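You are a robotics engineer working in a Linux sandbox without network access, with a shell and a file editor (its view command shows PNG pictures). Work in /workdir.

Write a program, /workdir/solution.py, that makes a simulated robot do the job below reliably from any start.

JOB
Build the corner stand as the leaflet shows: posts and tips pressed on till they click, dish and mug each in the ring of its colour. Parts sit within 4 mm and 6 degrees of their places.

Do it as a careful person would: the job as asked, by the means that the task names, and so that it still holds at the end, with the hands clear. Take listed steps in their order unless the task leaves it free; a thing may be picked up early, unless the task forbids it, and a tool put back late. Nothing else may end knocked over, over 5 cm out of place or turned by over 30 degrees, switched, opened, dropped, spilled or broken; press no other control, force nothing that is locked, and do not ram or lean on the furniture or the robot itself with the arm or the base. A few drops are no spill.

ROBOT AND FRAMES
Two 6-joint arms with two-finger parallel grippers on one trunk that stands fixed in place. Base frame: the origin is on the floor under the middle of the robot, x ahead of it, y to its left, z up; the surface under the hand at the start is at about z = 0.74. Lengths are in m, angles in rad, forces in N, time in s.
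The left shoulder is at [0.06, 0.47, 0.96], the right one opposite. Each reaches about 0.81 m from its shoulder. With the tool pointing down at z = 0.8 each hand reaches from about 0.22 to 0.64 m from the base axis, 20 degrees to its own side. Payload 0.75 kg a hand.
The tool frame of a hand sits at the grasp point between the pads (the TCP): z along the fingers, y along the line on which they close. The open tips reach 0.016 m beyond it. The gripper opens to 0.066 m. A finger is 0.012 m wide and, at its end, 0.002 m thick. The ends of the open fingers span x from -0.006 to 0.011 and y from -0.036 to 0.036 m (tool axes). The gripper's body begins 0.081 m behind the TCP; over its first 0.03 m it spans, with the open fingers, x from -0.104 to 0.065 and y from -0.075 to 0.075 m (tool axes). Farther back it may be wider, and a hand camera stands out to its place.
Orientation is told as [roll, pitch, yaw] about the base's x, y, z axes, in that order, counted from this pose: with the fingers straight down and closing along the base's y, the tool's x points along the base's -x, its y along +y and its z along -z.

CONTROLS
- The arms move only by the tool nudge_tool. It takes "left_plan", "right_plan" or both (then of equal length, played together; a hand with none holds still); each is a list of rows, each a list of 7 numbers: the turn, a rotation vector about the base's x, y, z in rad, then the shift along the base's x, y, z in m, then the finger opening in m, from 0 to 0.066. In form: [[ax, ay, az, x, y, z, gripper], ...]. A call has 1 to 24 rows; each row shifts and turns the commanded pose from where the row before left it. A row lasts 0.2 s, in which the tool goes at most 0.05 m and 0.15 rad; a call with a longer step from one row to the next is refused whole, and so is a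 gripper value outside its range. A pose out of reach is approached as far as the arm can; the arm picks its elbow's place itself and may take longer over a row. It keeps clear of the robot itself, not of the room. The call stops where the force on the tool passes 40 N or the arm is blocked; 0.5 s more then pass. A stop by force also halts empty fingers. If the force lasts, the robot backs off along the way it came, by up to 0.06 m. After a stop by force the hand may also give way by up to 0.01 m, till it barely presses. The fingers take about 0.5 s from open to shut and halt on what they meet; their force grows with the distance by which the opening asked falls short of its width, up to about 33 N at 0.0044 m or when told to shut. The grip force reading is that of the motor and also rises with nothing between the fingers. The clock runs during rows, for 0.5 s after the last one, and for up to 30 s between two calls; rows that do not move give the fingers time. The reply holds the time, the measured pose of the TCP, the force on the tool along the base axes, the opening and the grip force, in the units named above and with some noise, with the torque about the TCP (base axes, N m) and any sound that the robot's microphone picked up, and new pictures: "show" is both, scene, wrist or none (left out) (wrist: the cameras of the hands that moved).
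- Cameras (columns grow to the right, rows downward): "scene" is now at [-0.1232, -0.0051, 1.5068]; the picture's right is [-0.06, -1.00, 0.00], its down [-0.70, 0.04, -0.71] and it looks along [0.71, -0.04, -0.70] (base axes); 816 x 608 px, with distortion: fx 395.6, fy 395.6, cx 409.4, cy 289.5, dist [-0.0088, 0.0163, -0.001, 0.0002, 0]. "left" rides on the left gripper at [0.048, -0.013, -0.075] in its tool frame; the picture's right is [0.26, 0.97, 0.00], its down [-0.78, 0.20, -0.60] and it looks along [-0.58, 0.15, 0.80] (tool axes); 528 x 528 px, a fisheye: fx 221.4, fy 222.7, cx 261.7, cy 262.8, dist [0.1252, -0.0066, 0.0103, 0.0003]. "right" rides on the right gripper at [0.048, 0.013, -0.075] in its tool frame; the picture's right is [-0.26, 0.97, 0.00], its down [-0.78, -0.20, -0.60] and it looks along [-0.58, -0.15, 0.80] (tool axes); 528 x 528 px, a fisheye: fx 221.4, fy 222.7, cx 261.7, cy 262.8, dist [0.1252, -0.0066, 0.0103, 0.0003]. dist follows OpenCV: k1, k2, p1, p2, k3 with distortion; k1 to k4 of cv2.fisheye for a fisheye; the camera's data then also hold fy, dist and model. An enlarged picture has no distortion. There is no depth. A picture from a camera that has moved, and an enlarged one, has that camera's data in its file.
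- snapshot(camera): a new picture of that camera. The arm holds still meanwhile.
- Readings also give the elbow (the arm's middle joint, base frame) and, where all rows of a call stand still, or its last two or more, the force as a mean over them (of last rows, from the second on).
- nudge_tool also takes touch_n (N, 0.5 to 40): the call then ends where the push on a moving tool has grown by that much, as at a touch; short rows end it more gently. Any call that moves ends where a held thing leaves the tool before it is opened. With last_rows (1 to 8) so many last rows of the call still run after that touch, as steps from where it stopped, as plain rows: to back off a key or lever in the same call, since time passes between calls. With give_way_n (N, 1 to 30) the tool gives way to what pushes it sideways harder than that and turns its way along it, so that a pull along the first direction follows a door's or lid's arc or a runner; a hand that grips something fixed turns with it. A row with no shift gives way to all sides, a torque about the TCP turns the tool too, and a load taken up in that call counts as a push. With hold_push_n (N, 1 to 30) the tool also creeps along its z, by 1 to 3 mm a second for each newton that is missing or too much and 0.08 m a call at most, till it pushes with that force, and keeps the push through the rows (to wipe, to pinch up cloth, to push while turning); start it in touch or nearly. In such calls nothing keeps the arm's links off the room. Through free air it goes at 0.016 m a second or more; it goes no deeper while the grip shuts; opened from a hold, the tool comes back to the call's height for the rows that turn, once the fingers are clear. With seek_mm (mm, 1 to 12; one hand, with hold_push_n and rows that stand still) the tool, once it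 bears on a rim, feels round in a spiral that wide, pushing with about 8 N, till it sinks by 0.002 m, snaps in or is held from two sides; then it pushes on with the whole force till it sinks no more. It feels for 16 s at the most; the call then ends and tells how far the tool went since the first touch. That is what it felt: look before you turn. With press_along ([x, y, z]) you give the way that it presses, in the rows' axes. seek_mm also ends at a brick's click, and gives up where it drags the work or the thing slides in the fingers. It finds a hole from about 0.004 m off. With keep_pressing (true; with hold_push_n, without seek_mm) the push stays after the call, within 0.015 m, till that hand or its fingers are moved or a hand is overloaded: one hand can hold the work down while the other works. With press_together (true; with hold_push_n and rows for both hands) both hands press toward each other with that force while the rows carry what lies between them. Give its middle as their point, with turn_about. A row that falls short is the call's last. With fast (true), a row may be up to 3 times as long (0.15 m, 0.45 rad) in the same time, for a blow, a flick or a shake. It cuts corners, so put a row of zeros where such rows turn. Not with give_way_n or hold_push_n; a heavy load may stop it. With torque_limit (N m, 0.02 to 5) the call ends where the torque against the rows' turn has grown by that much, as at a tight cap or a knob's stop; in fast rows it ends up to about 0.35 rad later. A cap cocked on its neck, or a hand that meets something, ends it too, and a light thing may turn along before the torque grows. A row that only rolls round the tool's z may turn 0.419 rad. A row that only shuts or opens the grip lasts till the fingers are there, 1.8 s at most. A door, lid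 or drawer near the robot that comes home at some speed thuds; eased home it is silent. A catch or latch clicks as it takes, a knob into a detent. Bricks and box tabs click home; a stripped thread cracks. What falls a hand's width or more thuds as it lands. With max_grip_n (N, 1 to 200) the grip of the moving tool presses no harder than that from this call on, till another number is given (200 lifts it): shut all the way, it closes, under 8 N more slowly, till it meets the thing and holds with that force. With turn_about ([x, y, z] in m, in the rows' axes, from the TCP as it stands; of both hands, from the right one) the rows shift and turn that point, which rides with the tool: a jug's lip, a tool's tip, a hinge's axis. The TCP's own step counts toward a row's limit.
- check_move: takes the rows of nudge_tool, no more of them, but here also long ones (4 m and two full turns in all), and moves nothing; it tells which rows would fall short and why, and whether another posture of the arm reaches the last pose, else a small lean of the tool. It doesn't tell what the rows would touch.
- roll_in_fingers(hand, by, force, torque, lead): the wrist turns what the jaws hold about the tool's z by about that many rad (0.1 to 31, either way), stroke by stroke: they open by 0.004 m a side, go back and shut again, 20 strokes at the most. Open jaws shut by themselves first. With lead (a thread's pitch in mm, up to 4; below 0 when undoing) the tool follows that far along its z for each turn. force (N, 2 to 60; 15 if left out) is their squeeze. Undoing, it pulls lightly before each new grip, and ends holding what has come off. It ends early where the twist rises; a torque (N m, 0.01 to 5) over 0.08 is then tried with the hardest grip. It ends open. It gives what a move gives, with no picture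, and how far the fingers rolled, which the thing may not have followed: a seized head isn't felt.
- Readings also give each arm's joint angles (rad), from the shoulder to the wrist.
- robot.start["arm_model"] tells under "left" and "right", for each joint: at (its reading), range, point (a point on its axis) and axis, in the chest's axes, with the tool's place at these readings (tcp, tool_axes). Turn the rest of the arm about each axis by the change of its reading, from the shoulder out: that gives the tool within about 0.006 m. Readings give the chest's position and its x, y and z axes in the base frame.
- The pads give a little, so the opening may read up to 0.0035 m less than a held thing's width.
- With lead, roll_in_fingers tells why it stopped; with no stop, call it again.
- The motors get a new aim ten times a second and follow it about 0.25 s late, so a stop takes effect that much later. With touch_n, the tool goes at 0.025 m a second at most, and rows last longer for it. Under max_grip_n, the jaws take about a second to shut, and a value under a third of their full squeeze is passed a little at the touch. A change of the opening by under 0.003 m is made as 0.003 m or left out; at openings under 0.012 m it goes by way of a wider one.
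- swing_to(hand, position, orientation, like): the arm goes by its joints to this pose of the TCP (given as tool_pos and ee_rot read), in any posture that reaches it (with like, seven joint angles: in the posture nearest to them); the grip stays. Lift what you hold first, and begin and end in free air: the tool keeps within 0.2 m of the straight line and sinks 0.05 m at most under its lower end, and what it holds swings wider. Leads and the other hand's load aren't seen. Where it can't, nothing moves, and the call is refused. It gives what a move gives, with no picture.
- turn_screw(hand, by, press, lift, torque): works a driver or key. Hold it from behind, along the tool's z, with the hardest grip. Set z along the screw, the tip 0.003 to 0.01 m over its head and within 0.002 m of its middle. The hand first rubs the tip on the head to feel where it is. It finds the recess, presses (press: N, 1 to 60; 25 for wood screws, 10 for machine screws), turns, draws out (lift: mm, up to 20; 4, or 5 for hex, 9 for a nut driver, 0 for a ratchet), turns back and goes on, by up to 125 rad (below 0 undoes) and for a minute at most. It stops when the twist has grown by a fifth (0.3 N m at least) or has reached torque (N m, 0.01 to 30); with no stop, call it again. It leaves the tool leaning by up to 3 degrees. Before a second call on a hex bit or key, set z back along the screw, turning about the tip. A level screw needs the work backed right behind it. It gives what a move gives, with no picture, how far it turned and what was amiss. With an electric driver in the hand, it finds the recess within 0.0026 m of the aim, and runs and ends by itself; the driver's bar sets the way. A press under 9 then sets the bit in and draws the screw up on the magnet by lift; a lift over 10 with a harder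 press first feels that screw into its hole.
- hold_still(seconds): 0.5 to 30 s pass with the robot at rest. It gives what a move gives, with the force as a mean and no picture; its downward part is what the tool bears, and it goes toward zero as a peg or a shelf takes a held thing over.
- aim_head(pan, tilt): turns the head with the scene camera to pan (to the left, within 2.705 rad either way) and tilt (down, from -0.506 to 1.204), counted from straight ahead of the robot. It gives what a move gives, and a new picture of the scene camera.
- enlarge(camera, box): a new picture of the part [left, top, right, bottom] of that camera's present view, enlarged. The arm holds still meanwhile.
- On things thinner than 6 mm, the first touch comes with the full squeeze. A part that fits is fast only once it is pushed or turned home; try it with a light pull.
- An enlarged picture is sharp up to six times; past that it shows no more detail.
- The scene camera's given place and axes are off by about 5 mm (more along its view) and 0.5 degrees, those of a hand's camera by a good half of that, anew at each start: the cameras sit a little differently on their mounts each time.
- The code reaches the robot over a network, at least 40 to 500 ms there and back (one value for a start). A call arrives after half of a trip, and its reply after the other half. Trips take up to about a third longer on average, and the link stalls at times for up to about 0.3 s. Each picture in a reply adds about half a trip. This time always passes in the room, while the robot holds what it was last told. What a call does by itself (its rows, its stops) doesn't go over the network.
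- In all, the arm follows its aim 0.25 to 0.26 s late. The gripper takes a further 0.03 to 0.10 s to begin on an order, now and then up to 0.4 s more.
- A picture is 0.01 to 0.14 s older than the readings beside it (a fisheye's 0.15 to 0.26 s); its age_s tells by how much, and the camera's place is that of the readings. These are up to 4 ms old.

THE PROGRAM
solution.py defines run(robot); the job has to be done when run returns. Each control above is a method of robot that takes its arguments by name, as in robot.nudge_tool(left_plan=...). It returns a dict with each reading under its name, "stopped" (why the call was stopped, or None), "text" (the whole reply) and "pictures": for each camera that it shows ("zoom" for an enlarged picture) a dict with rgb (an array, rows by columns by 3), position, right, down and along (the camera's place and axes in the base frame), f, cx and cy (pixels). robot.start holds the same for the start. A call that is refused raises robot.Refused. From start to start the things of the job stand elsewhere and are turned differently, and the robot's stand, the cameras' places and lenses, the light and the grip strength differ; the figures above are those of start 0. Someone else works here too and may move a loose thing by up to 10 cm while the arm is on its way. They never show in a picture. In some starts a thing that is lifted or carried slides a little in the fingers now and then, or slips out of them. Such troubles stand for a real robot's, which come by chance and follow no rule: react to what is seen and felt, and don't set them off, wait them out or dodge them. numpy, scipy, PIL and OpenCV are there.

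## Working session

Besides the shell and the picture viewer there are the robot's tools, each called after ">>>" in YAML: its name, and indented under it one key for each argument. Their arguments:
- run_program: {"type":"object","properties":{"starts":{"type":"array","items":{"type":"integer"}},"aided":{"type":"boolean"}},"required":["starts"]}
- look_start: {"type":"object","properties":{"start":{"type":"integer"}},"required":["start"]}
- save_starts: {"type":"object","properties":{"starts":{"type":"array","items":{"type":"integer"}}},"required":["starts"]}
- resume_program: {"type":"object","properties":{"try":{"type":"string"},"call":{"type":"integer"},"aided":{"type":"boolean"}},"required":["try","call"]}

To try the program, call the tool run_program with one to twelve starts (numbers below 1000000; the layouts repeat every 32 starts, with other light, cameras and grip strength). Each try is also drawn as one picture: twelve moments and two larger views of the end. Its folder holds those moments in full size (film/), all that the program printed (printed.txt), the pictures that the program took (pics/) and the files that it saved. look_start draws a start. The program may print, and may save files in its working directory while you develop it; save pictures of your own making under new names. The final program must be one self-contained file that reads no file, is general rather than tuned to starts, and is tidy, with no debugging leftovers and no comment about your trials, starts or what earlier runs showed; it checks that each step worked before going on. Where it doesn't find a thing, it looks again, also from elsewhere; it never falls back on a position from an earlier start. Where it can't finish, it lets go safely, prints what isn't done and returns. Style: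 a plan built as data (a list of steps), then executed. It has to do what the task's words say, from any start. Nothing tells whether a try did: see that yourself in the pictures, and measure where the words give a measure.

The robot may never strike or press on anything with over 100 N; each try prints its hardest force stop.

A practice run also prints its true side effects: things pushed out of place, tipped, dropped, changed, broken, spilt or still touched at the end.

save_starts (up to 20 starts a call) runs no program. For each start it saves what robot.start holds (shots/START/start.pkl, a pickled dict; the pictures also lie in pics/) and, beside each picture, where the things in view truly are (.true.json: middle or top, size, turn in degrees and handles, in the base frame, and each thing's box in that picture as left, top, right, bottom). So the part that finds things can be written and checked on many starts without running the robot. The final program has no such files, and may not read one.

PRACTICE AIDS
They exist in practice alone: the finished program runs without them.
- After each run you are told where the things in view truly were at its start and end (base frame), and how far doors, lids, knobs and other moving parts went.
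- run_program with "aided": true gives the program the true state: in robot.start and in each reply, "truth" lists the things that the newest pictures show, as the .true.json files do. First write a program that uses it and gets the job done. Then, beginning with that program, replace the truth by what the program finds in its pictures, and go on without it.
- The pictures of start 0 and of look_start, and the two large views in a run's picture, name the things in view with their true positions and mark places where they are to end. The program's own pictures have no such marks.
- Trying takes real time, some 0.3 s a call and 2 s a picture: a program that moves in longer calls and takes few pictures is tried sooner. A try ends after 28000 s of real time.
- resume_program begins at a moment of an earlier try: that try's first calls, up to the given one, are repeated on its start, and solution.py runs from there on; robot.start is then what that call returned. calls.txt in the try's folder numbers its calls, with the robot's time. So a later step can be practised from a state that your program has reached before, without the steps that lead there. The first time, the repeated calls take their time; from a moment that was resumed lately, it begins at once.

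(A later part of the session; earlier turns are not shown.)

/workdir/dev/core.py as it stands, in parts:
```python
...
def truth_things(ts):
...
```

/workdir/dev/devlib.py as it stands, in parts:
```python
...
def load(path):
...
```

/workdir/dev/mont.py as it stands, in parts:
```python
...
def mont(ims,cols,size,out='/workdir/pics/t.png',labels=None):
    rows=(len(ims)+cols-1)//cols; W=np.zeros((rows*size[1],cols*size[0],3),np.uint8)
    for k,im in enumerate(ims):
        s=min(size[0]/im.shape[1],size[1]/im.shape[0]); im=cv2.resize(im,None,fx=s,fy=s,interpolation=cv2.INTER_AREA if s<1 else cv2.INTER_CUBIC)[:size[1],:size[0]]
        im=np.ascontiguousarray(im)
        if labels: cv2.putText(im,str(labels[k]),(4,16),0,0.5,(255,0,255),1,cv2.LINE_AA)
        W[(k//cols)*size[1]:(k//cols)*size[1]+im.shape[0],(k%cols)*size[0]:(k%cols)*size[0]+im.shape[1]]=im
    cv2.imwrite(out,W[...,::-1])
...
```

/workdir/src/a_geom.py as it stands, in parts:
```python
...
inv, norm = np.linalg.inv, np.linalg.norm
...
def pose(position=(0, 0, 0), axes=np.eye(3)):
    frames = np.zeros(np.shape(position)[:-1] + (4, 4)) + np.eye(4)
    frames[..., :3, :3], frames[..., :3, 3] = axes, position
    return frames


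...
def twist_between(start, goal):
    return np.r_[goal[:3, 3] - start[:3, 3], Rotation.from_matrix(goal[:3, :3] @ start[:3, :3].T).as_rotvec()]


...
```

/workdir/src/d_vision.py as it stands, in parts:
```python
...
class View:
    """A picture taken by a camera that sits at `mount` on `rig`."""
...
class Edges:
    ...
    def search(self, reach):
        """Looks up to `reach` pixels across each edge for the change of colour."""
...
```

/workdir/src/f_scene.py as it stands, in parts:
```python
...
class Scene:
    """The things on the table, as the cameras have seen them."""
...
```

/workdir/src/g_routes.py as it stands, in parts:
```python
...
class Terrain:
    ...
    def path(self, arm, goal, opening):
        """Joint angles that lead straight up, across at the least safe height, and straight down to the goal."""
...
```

```bash
cd /workdir; cat src/h_job.py dev/core.py dev/t10.py dev/t8.py dev/v8.py dev/show.py dev/mont.py; sed -n 1,129p dev/devlib.py | grep -n "class Rec" -A45
```

```text
# ----------------------------------------------------------------------------
# The job
# ----------------------------------------------------------------------------

class Step(NamedTuple):
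    part: str       # what is put on
    support: str    # the part that carries it
    seat: tuple     # its place in the support's frame
    depth: float    # how far it goes down over a peg or into a ring
    clicks: bool    # whether it is pressed on till it clicks

    def __str__(self):
        return f"{self.part} on the {self.support}"


def leaflet_plan():
    """The leaflet's steps in order. Of three seats, the one that the others would hem in comes first."""
    pegs = [PEGS[2], PEGS[0], PEGS[1]]
    return [*[Step("post", "base", (*peg, SLAB_TOP), 0.012, True) for peg in pegs],
            Step("soap shelf", "base", (0, 0, SLAB_TOP + POST_RISE), 0.009, False),
            Step("dish", "soap shelf", (*RING, SHELF_FLOOR), 0.006, False),
            *[Step("post", "soap shelf", (*peg, STUD_FOOT), 0.012, True) for peg in pegs],
            Step("mug shelf", "soap shelf", (0, 0, STUD_FOOT + POST_RISE), 0.009, False),
            *[Step("tip", "mug shelf", (*peg, STUD_FOOT), 0.009, True) for peg in pegs],
            Step("mug", "mug shelf", (*RING, SHELF_FLOOR), 0.006, False)]


PRESS_FORCES = (3, 6, 9, 12, 15, 18, 21, 24, 27, 30, 33, 36)
ATTEMPTS = 8


def feet_of(part):
    """The points by which a part meets its seat."""
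    return np.zeros((1, 3)) if part.kind in ROUND else level(PEGS, 0.0)


def misfit(part, seat):
    """How far a part's feet are beside and above their places in a seat, at most, and how far it leans."""
    offsets = apply(part.pose, feet_of(part)) - apply(seat, feet_of(part))
    return norm(offsets[:, :2], axis=1).max(), offsets[:, Z].max(), np.arccos(min(part.pose[:3, Z] @ seat[:3, Z], 1))


class Builder:
    def __init__(self, robot):
        self.robot = robot
        self.arms = [Arm(robot, name) for name in ("left", "right")]
        self.scene = Scene(robot, self.arms)
        self.placed = {}

    def travel(self, arm, goal, opening=None):
        arm.opening = arm.opening if opening is None else opening
        terrain = Terrain([thing for thing in self.scene.things if thing is not arm.held])
        arm.follow(terrain.path(arm, goal, WIDTH[arm.held.kind] if arm.held else arm.opening))

    def park(self, arm):
        """Takes an arm out of the way of the other one and of the head's camera."""
        place = np.array([0.3, 0.55 * arm.side, 1.04])
        goal = pose(place) @ leaning(arm.heading(place), 0.3)
        if norm(arm.pose[:3, 3] - place) > 0.05:
            self.travel(arm, goal)

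    def take_turn(self, arm):
        self.park(self.arms[arm is self.arms[0]])

    def view_from(self, arm, spot):
        """Holds an arm's camera over a spot on the table, and looks."""
        self.take_turn(arm)
        heading = arm.heading(np.r_[spot, 0])
        self.travel(arm, pose((*spot, TABLE_TOP + 0.19)) @ leaning(heading, 0.15))
        return self.scene.look(arm)

    def prepare(self):
        for arm in self.arms:
            self.park(arm)
        self.scene.aim_head()
        for arm in self.arms:
            self.scene.calibrate_camera(arm)
        self.scene.survey()
        for arm in self.arms:
            for spot in ((0.4, 0.27), (0.38, 0.06)):
                self.view_from(arm, np.array(spot) * (1, arm.side))

    def seat_of(self, step):
        supports = self.scene.of_kind(step.support)
        if not supports:
            raise Trouble(f"the {step.support} is not to be seen")
        return supports[0], supports[0].pose @ pose(step.seat)

    def fetch(self, step):
        """Picks up the part of the step's kind that has the best route to the seat."""
        _, seat = self.seat_of(step)
        loose = [part for part in self.scene.of_kind(step.part) if not part.holder]
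        loose = [part for part in loose if norm(part.place - seat[:3, 3]) < 0.02] or loose
        if not loose:
            raise Trouble(f"no loose {step.part} is to be seen")
        planners = [Planner(self.scene, part, seat) for part in loose]
        best = lambda by_relays: min(((*planner.pick(by_relays), planner.part) for planner in planners), key=lambda route: route[0])
        cost, arm, grasp, part = best(False)
        if cost > RELAY_COST + 3:
            cost, arm, grasp, part = best(True)
        if not np.isfinite(cost):
            raise Trouble(f"no arm can take a {step.part} to its seat")
        LOG("route", step, cost, arm, grasp, part)
        self.take_turn(arm)
        self.pick(arm, part, grasp)
        return arm

    def pick(self, arm, part, grasp):
        def over(height):
            return raised(part.pose @ grasp, height)

        close = part.middle[Z] + 0.014
        self.travel(arm, over(close + 0.05), opening_for(part))
        self.scene.look(arm, part)
        arm.move(over(close))
        self.scene.look(arm, part, closely=part.kind == "tip")
        arm.move(over(close / 2), stride=0.01)
        arm.settle(over(close / 2), np.zeros(3), across=0.0015, tries=2)
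        arm.move(over(0), stride=0.01)
        arm.settle(over(0), np.zeros(3), across=0.001, tries=3)
        LOG("grasp", arm, part, grasp)
        arm.grip(0.0)
        if not -0.004 < arm.gap - WIDTH[part.kind] < 0.003 or arm.gap < 0.001:
            raise Trouble(f"the fingers did not close on the {part.kind}")
        part.pose = pose(-(inv(arm.pose) @ over(0))[Y, 3] * arm.pose[:3, Y]) @ part.pose
        part.holder, arm.held = arm.hand, part
        arm.move(raised(arm.pose, 0.025), stride=0.007)

    def deliver(self, arm, step):
        """Takes the held part to its seat, or to the next stop on the way there."""
        part, (support, seat) = arm.held, self.seat_of(step)
        frame, seated = Planner(self.scene, part, seat).place(arm)
        LOG("deliver", arm, frame, seated)
        if seated:
            self.seat(arm, step, support, inv(support.pose) @ frame)
        else:
            self.put_down(arm, frame)

    def put_down(self, arm, frame):
        part = arm.held

        def over(height):
            return raised(frame, height) @ inv(part.pose) @ arm.pose

        self.travel(arm, over(0.04))
        self.scene.look(arm, part)
        arm.move(over(0.012))
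        self.scene.look(arm, part, closely=True)
        arm.settle(over(0.008), apply(inv(arm.pose), part.centre), across=0.003, angle=0.015)
        arm.move(over(-0.002), stride=0.005, free=False)
        self.let_go(arm)
        part.pose = pose((part.place - frame[:3, 3]) * (1, 1, 0)) @ frame
        arm.move(raised(arm.pose, part.middle[Z] + 0.02), stride=0.01)

    def let_go(self, arm):
        part, arm.held = arm.held, None
        part.holder = None
        arm.grip(opening_for(part))

    def seat(self, arm, step, support, offset):
        part = arm.held

        def over(height):
            return raised(support.pose @ offset, height) @ inv(part.pose) @ arm.pose

        def foot():
            return apply(inv(arm.pose) @ part.pose, feet_of(part).mean(0))

        angle = 0.025 if part.kind in ROUND else 0.009
        self.travel(arm, over(step.depth + 0.035))
        self.scene.look(arm, part)
        for attempt in range(4):
            for height in (0.014, 0.007):
                arm.move(over(step.depth + height), stride=0.01)
                self.scene.look(arm, part, support, closely=part.kind in ("post", "tip"))
            arm.settle(over(step.depth + 0.004), foot(), angle=angle, tries=5)
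            LOG("hover", arm, part, support.pose @ offset)
            arm.move(pose(-(apply(arm.pose, foot()) - apply(support.pose @ offset, feet_of(part).mean(0)))) @ arm.pose,
                     stride=0.005, free=False)
            arm.press(arm.pose, foot(), 1.5)
            LOG("down", arm, part, support.pose @ offset)
            self.scene.look(arm, part, support)
            beside, above, _ = misfit(part, support.pose @ offset)
            LOG("down", arm, part, support.pose @ offset)
            if beside < 0.004 and above < step.depth / 2:
                break
        else:
            raise Trouble(f"the {step.part} does not go down onto its seat")
        if step.clicks:
            self.press_home(arm, foot())
        arm.press(arm.pose, foot(), 0)
        self.let_go(arm)
        part.pose = support.pose @ offset
        if step.clicks and not arm.clicked:
            raise Trouble(f"the {step.part} did not click")
        arm.move(raised(arm.pose, part.middle[Z] + 0.015), stride=0.01)
        self.scene.look(arm, part, support)
        beside, above, lean = misfit(part, support.pose @ offset)
        LOG("down", arm, part, support.pose @ offset)
        if not step.clicks and (beside > 0.004 or above > 0.003 or lean > 0.06):
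            raise Trouble(f"the {step.part} does not sit in its place")
        if step.clicks:
            part.pose = support.pose @ offset
        part.holder, self.placed[step] = support, part

    def press_home(self, arm, point):
        """Presses harder and harder till the part clicks."""
        start = arm.pose
        for force in PRESS_FORCES:
            if arm.clicked or arm.pose[2, 3] < start[2, 3] - 0.008:
                return
            arm.press(raised(start, arm.pose[2, 3] - start[2, 3]), point, force)
            LOG("press", arm, force, start)

    def is_done(self, step):
        part = self.placed.get(step)
        return part in self.scene.things and part.holder is not None

    def carry_out(self, step):
        arm = next((arm for arm in self.arms if arm.held), None) or self.fetch(step)
        arm.clicked = False
        self.deliver(arm, step)

    def recover(self):
        """Gets the hands clear after a trouble, and looks afresh at where everything is."""
        for arm in self.arms:
            if arm.held and arm.gap < 0.001:
                self.scene.forget(arm.held)
                arm.held = None
            if not arm.held and arm.opening == 0:
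                arm.grip(min(arm.gap + 0.015, OPEN))
            self.park(arm)
        self.scene.survey()

    def build(self, plan):
        self.prepare()
        troubles = 0
        while troubles < ATTEMPTS and (to_do := [step for step in plan if not self.is_done(step)]):
            try:
                self.carry_out(to_do[0])
            except Trouble as trouble:
                print(f"{to_do[0]}: {trouble}")
                troubles += 1
                self.recover()
        for arm in self.arms:
            self.park(arm)


def run(robot):
    Builder(robot).build(leaflet_plan())
import glob,pickle,json,os,sys
sys.path.insert(0,'/workdir/dev')
for _f in sorted('src/'+f for f in os.listdir('/workdir/src') if f.endswith('.py')):
    exec(compile(open('/workdir/'+_f).read(),_f,'exec'))
from devlib import load, Rec
def LOG(*a): pass
def support(e,tol=1.5): return int((e.found&(abs(e.errors())<tol)).sum())
Edges.support=support
from mont import mont
np.set_printoptions(precision=4, suppress=True, linewidth=170)
def flat_pose(x,y,z,yaw=0.): return pose((x,y,z))@about(Z,yaw)
def mm(t): return (np.array(t)*[1e3,1e3,1e3,57.3,57.3,57.3][:len(t)]).round(1)
def truth_things(ts):
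    out=[Thing('table',flat_pose(0,0,0.74))]
    for t in ts:
        n=t['name']; c=np.array(t['centre']); z=c[2]-t['size'][2]/2; yaw=np.radians(t['yaw']-90)
        k={'marble stand base':'base','bamboo post':'post','post tip':'tip','round soap dish':'dish','tooth mug':'mug','black shelf tray':'tray','black post tray':'tray'}.get(n,n)
        if 'leaflet' in n: out.append(Thing('leaflet',flat_pose(c[0],c[1],0.74,np.radians(t['yaw']+90))@pose((-0.0965,0,0)))); continue
        if k not in SHAPES: continue
        if t['tilt']==0: z=t['foot_top_z'][0]
        P=flat_pose(c[0],c[1],z,yaw)
        if k in('base','soap shelf','mug shelf'): P=P@pose((-0.07,-0.07,0))
        if t['tilt']>80 and k=='tip': P=flat_pose(c[0],c[1],0.74,np.pi/2)@lying('tip',1)[0]
        out.append(Thing(k,P))
    return out
def draw(view,edges,scale=1):
    im=view.rgb.astype(np.uint8); im=cv2.resize(im,None,fx=scale,fy=scale,interpolation=cv2.INTER_CUBIC) if scale!=1 else im
    for e in edges:
        if e.view is not view or not len(e.local): continue
        px=view.project(apply(e.thing.pose,e.local)); ok=e.found&(abs(e.errors())<1.5)
        for p,o in zip(px,ok):
            q=((p+0.5)*scale-0.5)*16
            cv2.circle(im,(int(q[0]),int(q[1])),18,(0,255,255) if o else (255,0,0),-1,cv2.LINE_AA,4)
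    return im
def shapes_for(g):
    keep=dict(G); G.update(g); S=make_shapes(); G.update(keep); return S
def calibrate(groups, keys, rounds=6, G=None):
    """groups: list of (views, things, subjects, priors)"""
    from scipy.spatial import cKDTree
    G=dict(G or globals()['G'])
    def setshapes(G):
        S=shapes_for(G)
        for _,things,_,_ in groups:
            for t in things:
                if t.kind in S: t.reshape(S[t.kind])
        return S
    for rd in range(rounds):
        setshapes(G); reach=[8,6,4,3,3,3,3,3,3,3][rd]
        H=np.eye(len(keys))/0.003**2; g=np.zeros(len(keys)); tot=[0,0,0]
        SS=[shapes_for({**G,k:G[k]+2e-5}) for k in keys]
        for views,things,subjects,priors in groups:
            fit(views,things,subjects,priors,(reach,reach)); free=list(priors); E=all_edges(views,things,subjects)
            for e in E: e.search(reach)
            Js=[];Jg=[];w=[];er=[]
            for e in E:
                eye=apply(inv(e.thing.pose),e.view.eye); sp=max(5/e.view.scale_at(e.thing.centre),0.0006)
                base=e.view.project(apply(e.thing.pose,e.local)); cols=[]
                for S in SS:
                    P=np.vstack([p for s in S[e.thing.kind] for p,_ in s.edges(eye,sp)])
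                    d,i=cKDTree(P).query(e.local); c=((e.view.project(apply(e.thing.pose,P[i]))-base)*e.normals).sum(1)/2e-5
                    cols.append(np.where(d<1e-4,c,0))
                Jg.append(np.array(cols).T); Js.append(e.slopes(free)); r=e.errors(); er.append(r); w.append(e.found/(1+(r/(0.4*reach))**2)**2)
                tot[0]+=len(r); tot[1]+=e.support(); tot[2]+=(np.minimum(abs(r),1.5)*e.found).sum()
            Js,Jg,w,er=np.vstack(Js),np.vstack(Jg),np.concatenate(w),np.concatenate(er)
            A=Js.T@(w[:,None]*Js)+block_diag(*[inv(priors[b]) for b in free]); B=Js.T@(w[:,None]*Jg); Ai=inv(A)
            H+=Jg.T@(w[:,None]*Jg)-B.T@Ai@B; g+=Jg.T@(w*er)-B.T@Ai@(Js.T@(w*er))
        st=np.linalg.solve(H,g)
        for k,s in zip(keys,st): G[k]+=s
        print(rd,tot[0],tot[1],'mean err %.3f'%(tot[2]/tot[0]))
    setshapes(G)
    print(' '.join('%s=%.2f(%.2f)'%(k,G[k]*1e3,s*1e3) for k,s in zip(keys,np.sqrt(np.diag(inv(H))))))
    return G
# offline: routes for all layouts from the truth
import sys,time; sys.path.insert(0,'/workdir/dev')
from core import *
import json
def all_truth(s):
    seen=[]
    for cam in('scene','left','right'):
        for t in json.load(open(f'/workdir/shots/{s}/pics/000_{cam}.true.json'))['things']:
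            if not any(u['name']==t['name'] and u['centre']==t['centre'] for u in seen): seen.append(t)
    return seen
for s in map(int,sys.argv[1:]):
    class R: start=pickle.load(open(f'/workdir/shots/{s}/start.pkl','rb'))
    b=Builder(R); sc=b.scene; sc.things=truth_things(all_truth(s)); base,=sc.of_kind('base')
    if not sc.of_kind('leaflet'): sc.things.append(Thing('leaflet',flat_pose(base.centre[0]+0.2,base.centre[1],0.74)))
    out=[]; t0=time.time()
    for step in leaflet_plan():
        try: support,seat=b.seat_of(step)
        except Trouble: out.append('??'); break
        legs=''
        for leg in range(4):
            loose=[p for p in sc.of_kind(step.part) if not p.holder]
            if not loose: legs+='?'; break
            P=[Planner(sc,p,seat) for p in loose]
            best=lambda r:min(((*p.pick(r),p) for p in P),key=lambda r:r[0])
            cost,arm,grasp,pl=best(False)
            if cost>RELAY_COST+3: cost,arm,grasp,pl=best(True)
            if not np.isfinite(cost): legs+='FAIL'; pl.part.pose=seat; pl.part.holder=support; break
            arm.hand.pose=pl.part.pose@grasp; frame,seated=pl.place(arm)
            legs+='%s%.1f/%.0f'%(arm.name[0].upper(),np.arccos(-grasp[2,2]),cost); pl.part.pose=frame
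            if seated: pl.part.holder=support; break
            legs+='>'
        out.append(legs)
    print(s,'%.0fs y%.2f'%(time.time()-t0,base.centre[1]),' '.join(out),flush=True)
import sys,time; sys.path.insert(0,'/workdir/dev')
import core
from core import *
out={}
for s in map(int,sys.argv[1:]):
    L=load(f'/workdir/runs/014_start{s}/log.pkl'); sc=Scene(None,[]); sc.head=head=Rig(camera_pose(L[3][2]['pictures']['scene']))
    full=View(L[3][2]['pictures']['scene'],head); zooms=[View(L[i][2]['pictures']['zoom'],head) for i in(4,5)]
    truth=truth_things(L[3][2]['truth']); log={}
    def LOG(kind,q,t,ov):
        d,u=min([(norm((u.centre-t.centre)[:2]),u) for u in truth if u.kind==kind]+[(9,None)],key=lambda a:a[0])
        ang=0 if u is None or kind=='tray' else (np.degrees(np.arccos(np.clip(u.pose[:3,2]@t.pose[:3,2],-1,1))) if kind in ROUND else np.degrees(norm(twist_between(u.pose,t.pose)[3:])))
        log.setdefault(kind,[]).append(('%s%.2f%s'%('' if d<0.025 or u is None else 'X',q,'' if ang<25 or d>0.025 else 'a'),ov))
    core.LOG=LOG
    t0=time.time(); sc.search([full]+zooms)
    print(s,'%.0fs'%(time.time()-t0),' | '.join(k+' '+' '.join([a for a,o in v if not o][:STOCK[k]+1]+['('+a+')' for a,o in v if o and a.endswith('a')][:1]) for k,v in log.items()),flush=True)
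    pickle.dump([(t.kind,t.pose) for t in sc.things],open(f'/workdir/dev/found{s}.pk','wb'))
import sys,time; sys.path.insert(0,'/workdir/dev')
from core import *
ims=[]
for s in map(int,sys.argv[1:]):
    L=load(f'/workdir/runs/014_start{s}/log.pkl'); head=Rig(camera_pose(L[3][2]['pictures']['scene']))
    zooms=[View(L[i][2]['pictures']['zoom'],head) for i in(5,4)]
    things=[Thing(k,p) for k,p in pickle.load(open(f'dev/found{s}.pk','rb'))]
    E=all_edges(zooms,things,things[1:])
    for e in E: e.search(3)
    ims+=[draw(v,E) for v in zooms]
mont(ims,2,(816,606))
import sys,glob,cv2
sys.path.insert(0,'/workdir/dev')
from mont import mont
d=glob.glob('/workdir/runs/'+sys.argv[1]+'*')[0]; cols=int(sys.argv[2]); sz=int(sys.argv[3])
fs=[glob.glob(f'{d}/dbg{int(i):03d}_*')[0] for i in sys.argv[4:]]
mont([cv2.imread(f)[...,::-1] for f in fs],cols,(sz,sz),labels=[f.split('/')[-1][3:-4] for f in fs])
import sys,cv2,numpy as np
sys.path.insert(0,'/workdir/dev')
from devlib import load
def mont(ims,cols,size,out='/workdir/pics/t.png',labels=None):
    rows=(len(ims)+cols-1)//cols; W=np.zeros((rows*size[1],cols*size[0],3),np.uint8)
    for k,im in enumerate(ims):
        s=min(size[0]/im.shape[1],size[1]/im.shape[0]); im=cv2.resize(im,None,fx=s,fy=s,interpolation=cv2.INTER_AREA if s<1 else cv2.INTER_CUBIC)[:size[1],:size[0]]
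        im=np.ascontiguousarray(im)
        if labels: cv2.putText(im,str(labels[k]),(4,16),0,0.5,(255,0,255),1,cv2.LINE_AA)
        W[(k//cols)*size[1]:(k//cols)*size[1]+im.shape[0],(k%cols)*size[0]:(k%cols)*size[0]+im.shape[1]]=im
    cv2.imwrite(out,W[...,::-1])
if __name__=='__main__':
    L=load(sys.argv[1]+'/log.pkl'); cols=int(sys.argv[2]); sz=int(sys.argv[3]); ims=[];lab=[]
    for i in map(int,sys.argv[4:]):
        for k,v in L[i][2]['pictures'].items(): ims.append(v['rgb']); lab.append(f'{i} {k}')
    mont(ims,cols,(sz,sz),labels=lab)
77:class Rec:
78-    """wraps the robot and logs calls + replies (pictures as png bytes)"""
79-    def __init__(s, robot, name='log.pkl'):
80-        s._r=robot; s.start=robot.start; s.Refused=robot.Refused; s._f=open(name,'wb'); s.n=0
81-        s._put('start',{},robot.start)
82-    def _put(s,name,kw,r):
83-        import cv2
84-        r=dict(r); r['pictures']={k:{**v,'rgb':cv2.imencode('.jpg',v['rgb'],[1,97])[1]} for k,v in r.get('pictures',{}).items()}
85-        pickle.dump((name,kw,r),s._f); s._f.flush()
86-    def __getattr__(s,name):
87-        def call(**kw):
88-            r=getattr(s._r,name)(**kw); s.n+=1; s._put(name,kw,r); return r
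89-        return call
90-def load(path):
91-    import cv2
92-    out=[]
93-    with open(path,'rb') as f:
94-        while True:
95-            try: n,kw,r=pickle.load(f)
96-            except EOFError: break
97-            for v in r['pictures'].values(): v['rgb']=cv2.imdecode(v['rgb'],1)
98-            out.append((n,kw,r))
99-    return out
100-def corners(t):
101-    c=np.array(t['centre']); s=np.array(t['size'])/2
102-    g=np.array([[a,b,d] for a in(-1,1) for b in(-1,1) for d in(-1,1)])*s
103-    return c+g@rz(np.radians(t['yaw'])).T
104-def box_pnp(cam, things, shape):
105-    from scipy.optimize import least_squares
106-    ts=[t for t in things if 'box' in t and t['tilt']==0 and 'tray' not in t['name'] and min(t['box'][:2])>0 and t['box'][2]<shape[1]-1 and t['box'][3]<shape[0]-1]
107-    if len(ts)<3: return None
108-    C=np.array([corners(t) for t in ts]); B=np.array([t['box'] for t in ts],float)
109-    def res(x):
110-        uv=cam.moved(x[:3],x[3:]).proj(C)
111-        return (np.concatenate([uv.min(1),uv.max(1)],1)-B).ravel()
112-    o=least_squares(res,np.zeros(6),loss='soft_l1',x_scale=0.01)
113-    return o.x, np.sqrt(np.mean(o.fun**2)), len(ts), o.fun.reshape(-1,4).mean(0)
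114-class RawArm:
115-    def __init__(s, robot, hand):
116-        s.robot, s.h = robot, hand; s.r = robot.start; s.p, s.R = pose(s.r, hand); s.g = s.r[hand+'_finger_gap']; s.g=min(s.g,0.066)
117-        s.qc = ik(hand, s.p, s.R, joints(s.r, hand))
118-    def to(s, p, R, g=None, n=None, step=0.04, still=0, **kw):
119-        if g is not None: s.g = g
120-        d = np.array(p)-s.p; w = lg(R@s.R.T)
121-        n = n or max(1,int(np.ceil(max(np.linalg.norm(d)/step, np.linalg.norm(w)/0.13))))
122-        rows=[[*map(float,w/n),*map(float,d/n),float(s.g)]]*n+[[0,0,0,0,0,0,float(s.g)]]*still
```

View /workdir/start0/pics/000_scene.png

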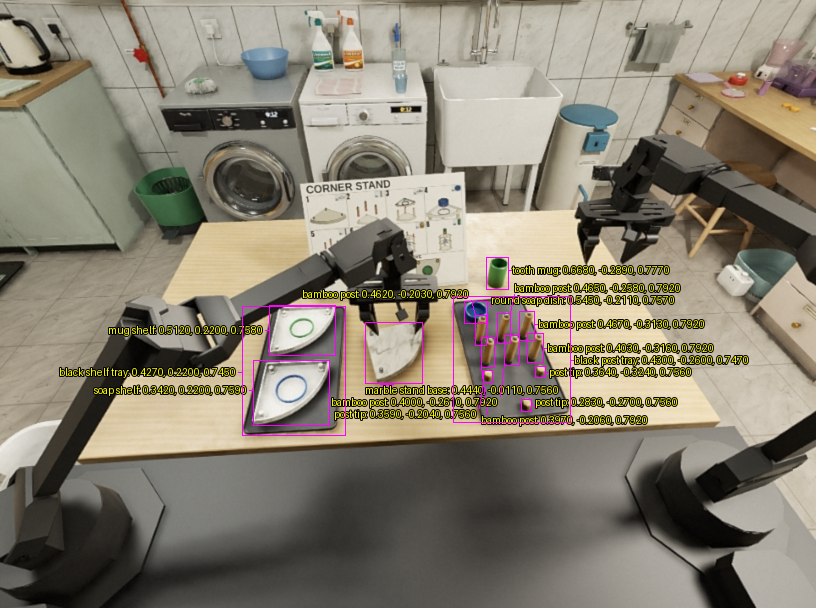

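```bash
cd /workdir; cat > dev/t8.py <<'EOF'
import sys,time; sys.path.insert(0,'/workdir/dev')
import core
from core import *
out={}
for s in map(int,sys.argv[1:]):
    L=load(f'/workdir/runs/014_start{s}/log.pkl')
    class R: start=L[3][2]
    sc=Scene(R,[]); head=sc.head
    full=View(L[3][2]['pictures']['scene'],head); zooms=[View(L[i][2]['pictures']['zoom'],head) for i in(4,5)]
    truth=truth_things(L[3][2]['truth']); log={}
    def LOG(tag,kind,q,t,ov):
        d,u=min([(norm((u.centre-t.centre)[:2]),u) for u in truth if u.kind==kind]+[(9,None)],key=lambda a:a[0])
        ang=0 if u is None or kind=='tray' else (np.degrees(np.arccos(np.clip(u.pose[:3,2]@t.pose[:3,2],-1,1))) if kind in ROUND else np.degrees(norm(twist_between(u.pose,t.pose)[3:])))
        log.setdefault(kind,[]).append(('%s%.2f%s'%('' if d<0.025 or u is None else 'X',q,'' if ang<25 or d>0.025 else 'a'),ov))
    core.LOG=LOG
    t0=time.time(); sc.search([full]+zooms)
    print(s,'%.0fs'%(time.time()-t0),' | '.join(k+' '+' '.join([a for a,o in v if not o][:STOCK[k]+1]+['('+a+')' for a,o in v if o and a.endswith('a')][:1]) for k,v in log.items()),flush=True)
    pickle.dump([(t.kind,t.pose) for t in sc.things],open(f'/workdir/dev/found{s}.pk','wb'))
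EOF
export OMP_NUM_THREADS=1 OPENBLAS_NUM_THREADS=1
(python3 dev/t8.py 2 3 4 7 10 13 > /tmp/a.txt 2>&1 &  python3 dev/t8.py 15 18 21 25 30 31 > /tmp/b.txt 2>&1; wait); cat /tmp/a.txt /tmp/b.txt
```

```text
src/f_scene.py:38: RuntimeWarning: Mean of empty slice.
  return (heights(others, spots)[1] >= 0).mean() > 0.08
numpy/_core/_methods.py:144: RuntimeWarning: invalid value encountered in scalar divide
  ret = ret.dtype.type(ret / rcount)
2 42s tray 0.70 0.64 X0.46 | leaflet 0.87 0.57 | soap shelf 0.71 X0.50 (0.14a) | mug shelf X0.53 0.35 | base X0.17 X0.13 | post 0.50 0.49 0.49 0.49 0.48 0.44 X0.34 | mug 0.61 X0.30 | dish 0.66 | tip 0.93 0.66 X0.57 X0.47 (0.73a)
3 43s tray X0.72 X0.64 0.56 | leaflet 0.69 0.50 | soap shelf 0.48 X0.40 (0.39a) | mug shelf 0.51 X0.42 | base 0.66 X0.24 (0.30a) | post 0.68 0.61 0.50 0.44 0.44 0.43 0.42 | mug 0.70 X0.47 | dish 0.68 X0.06 | tip 0.94 0.93 0.75 X0.73 (0.85a)
4 47s tray X0.72 X0.49 X0.49 | leaflet 0.64 0.54 | soap shelf 0.57 X0.38 (0.37a) | mug shelf 0.69 X0.41 (0.24a) | base 0.90 X0.09 (0.34a) | post 0.69 0.62 0.50 0.44 0.43 0.43 0.42 | mug 0.83 X0.25 | dish 0.66 X0.21 | tip 0.88 0.84 0.83 X0.78 (0.62a)
7 39s tray 0.85 0.59 X0.50 | leaflet 0.97 0.48 | soap shelf 0.57 X0.46 (0.24a) | mug shelf 0.73 X0.49 | base 0.39 X0.22 | post 0.56 0.55 0.53 0.50 0.46 0.45 X0.39 | mug 0.62 X0.48 | dish 0.63 | tip 0.94 0.93 0.71 X0.45 (0.81a)
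10 38s tray 0.84 0.84 0.76 | leaflet 0.82 0.48 | soap shelf X0.47 X0.28 | mug shelf X0.31 X0.28 | base X0.36 X0.27 | post 0.56 0.55 0.54 0.51 0.45 0.38 X0.37 | mug 0.80 X0.29 | dish 0.73 X0.02 | tip 0.94 0.94 0.69 X0.53 (0.85a)
13 40s tray 0.78 0.68 X0.23 | leaflet 0.97 0.54 | soap shelf X0.42 X0.31 | mug shelf 0.32 X0.27 | base X0.43 X0.23 | post 0.57 0.54 0.52 0.51 0.48 0.46 X0.34 | mug 0.75 X0.26 | dish 0.61 X0.35 | tip 0.94 0.94 0.73 X0.55 (0.81a)
src/f_scene.py:38: RuntimeWarning: Mean of empty slice.
  return (heights(others, spots)[1] >= 0).mean() > 0.08
numpy/_core/_methods.py:144: RuntimeWarning: invalid value encountered in scalar divide
  ret = ret.dtype.type(ret / rcount)
15 38s tray 0.44 X0.37 X0.33 | leaflet 0.77 0.55 | soap shelf 0.77 X0.31 (0.11a) | mug shelf 0.77 X0.33 | base 0.40 X0.15 (0.29a) | post 0.54 0.51 0.51 0.48 0.45 0.39 0.37 | mug 0.73 X0.39 | dish 0.76 X0.10 | tip 0.93 0.78 0.71 X0.45 (0.68a)
18 41s tray 0.78 0.66 X0.48 | leaflet 0.81 0.49 | soap shelf 0.57 X0.51 (0.25a) | mug shelf X0.54 0.18 | base X0.25 X0.21 | post 0.53 0.50 0.50 0.49 0.48 0.45 X0.37 | mug 0.79 X0.31 | dish 0.70 | tip 0.94 0.68 0.63 X0.49 (0.82a)
21 38s tray 0.80 0.62 X0.38 | leaflet 0.85 0.46 | soap shelf 0.70 X0.52 (0.08a) | mug shelf 0.83 X0.55 | base 0.87 X0.19 (0.31a) | post 0.57 0.54 0.53 0.50 0.49 0.39 0.38 | mug 0.77 X0.26 | dish 0.77 | tip 0.92 0.91 0.79 0.41a (0.73a)
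25 38s tray X0.81 0.62 X0.43 | leaflet 0.65 0.43 | soap shelf 0.71 X0.31 (0.03a) | mug shelf X0.33 0.22 | base 0.93 X0.30 (0.38a) | post 0.69 0.61 0.53 0.49 0.47 0.43 X0.42 | mug 0.83 X0.29 | dish 0.73 X0.23 | tip 0.95 0.92 0.76 X0.69 (0.82a)
30 42s tray X0.82 0.60 X0.47 | leaflet 0.81 0.50 | soap shelf 0.52 X0.51 (0.42a) | mug shelf 0.76 X0.54 (0.29a) | base 0.87 X0.24 (0.33a) | post 0.64 0.53 0.50 0.49 0.47 0.44 0.40 | mug 0.84 X0.24 | dish 0.69 | tip 0.96 0.71 0.59a X0.49 (0.78a)
31 40s tray 0.78 0.71 X0.58 | leaflet 0.84 0.47 | soap shelf 0.66 X0.42 (0.24a) | mug shelf 0.81 X0.29 (0.10a) | base 0.92 X0.16 (0.35a) | post 0.54 0.53 0.53 0.49 0.49 0.40 0.37 | mug 0.79 X0.33 | dish 0.68 X0.11 | tip 0.94 0.93 X0.34 X0.33 (0.79a)
```

```bash
cd /workdir; python3 - <<'EOF'
import sys; sys.path.insert(0,'dev')
from core import *
ims=[]
for s in (3,5,6,15,16,17,24,27,30):
    im=cv2.imread(f'shots/{s}/pics/000_scene.png')[...,::-1]
    ims.append(im[140:460,200:640])
mont(ims,3,(528,384),labels=[3,5,6,15,16,17,24,27,30])
EOF
```

```text
(no output)
```

View /workdir/pics/t.png

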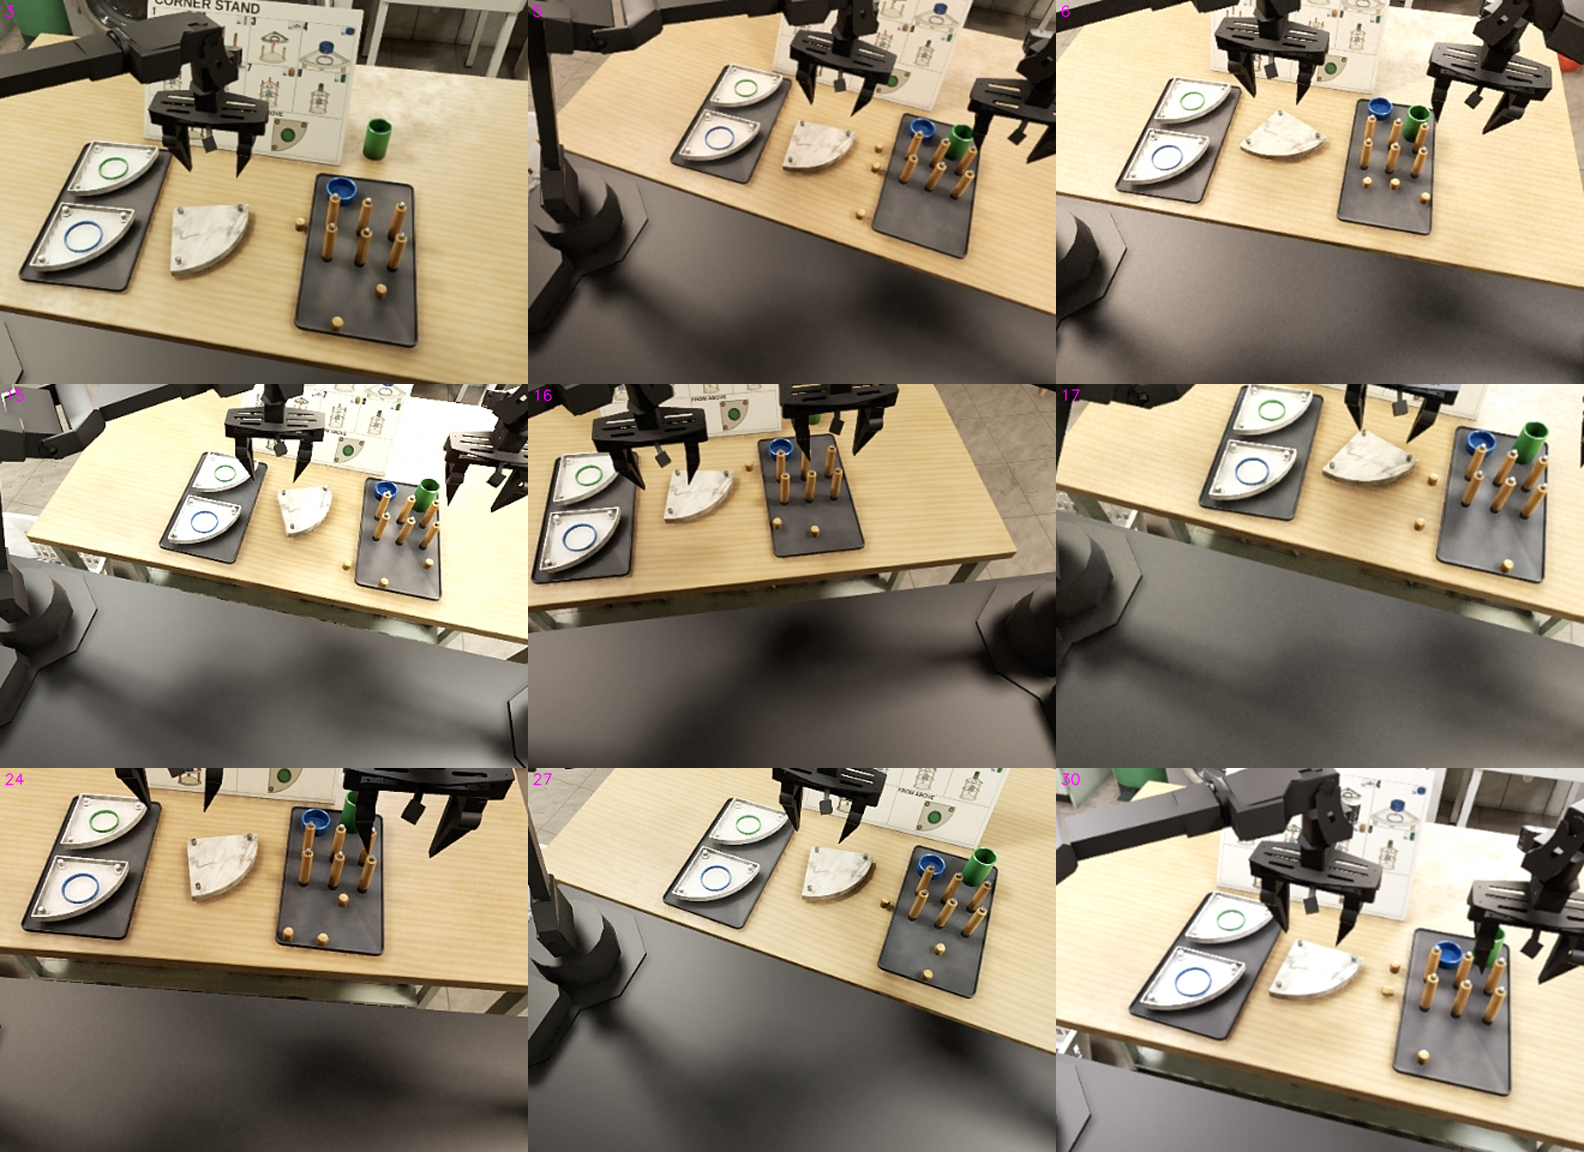

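```bash
cd /workdir; python3 dev/v8.py 10 13 18
```

```text
(no output)
```

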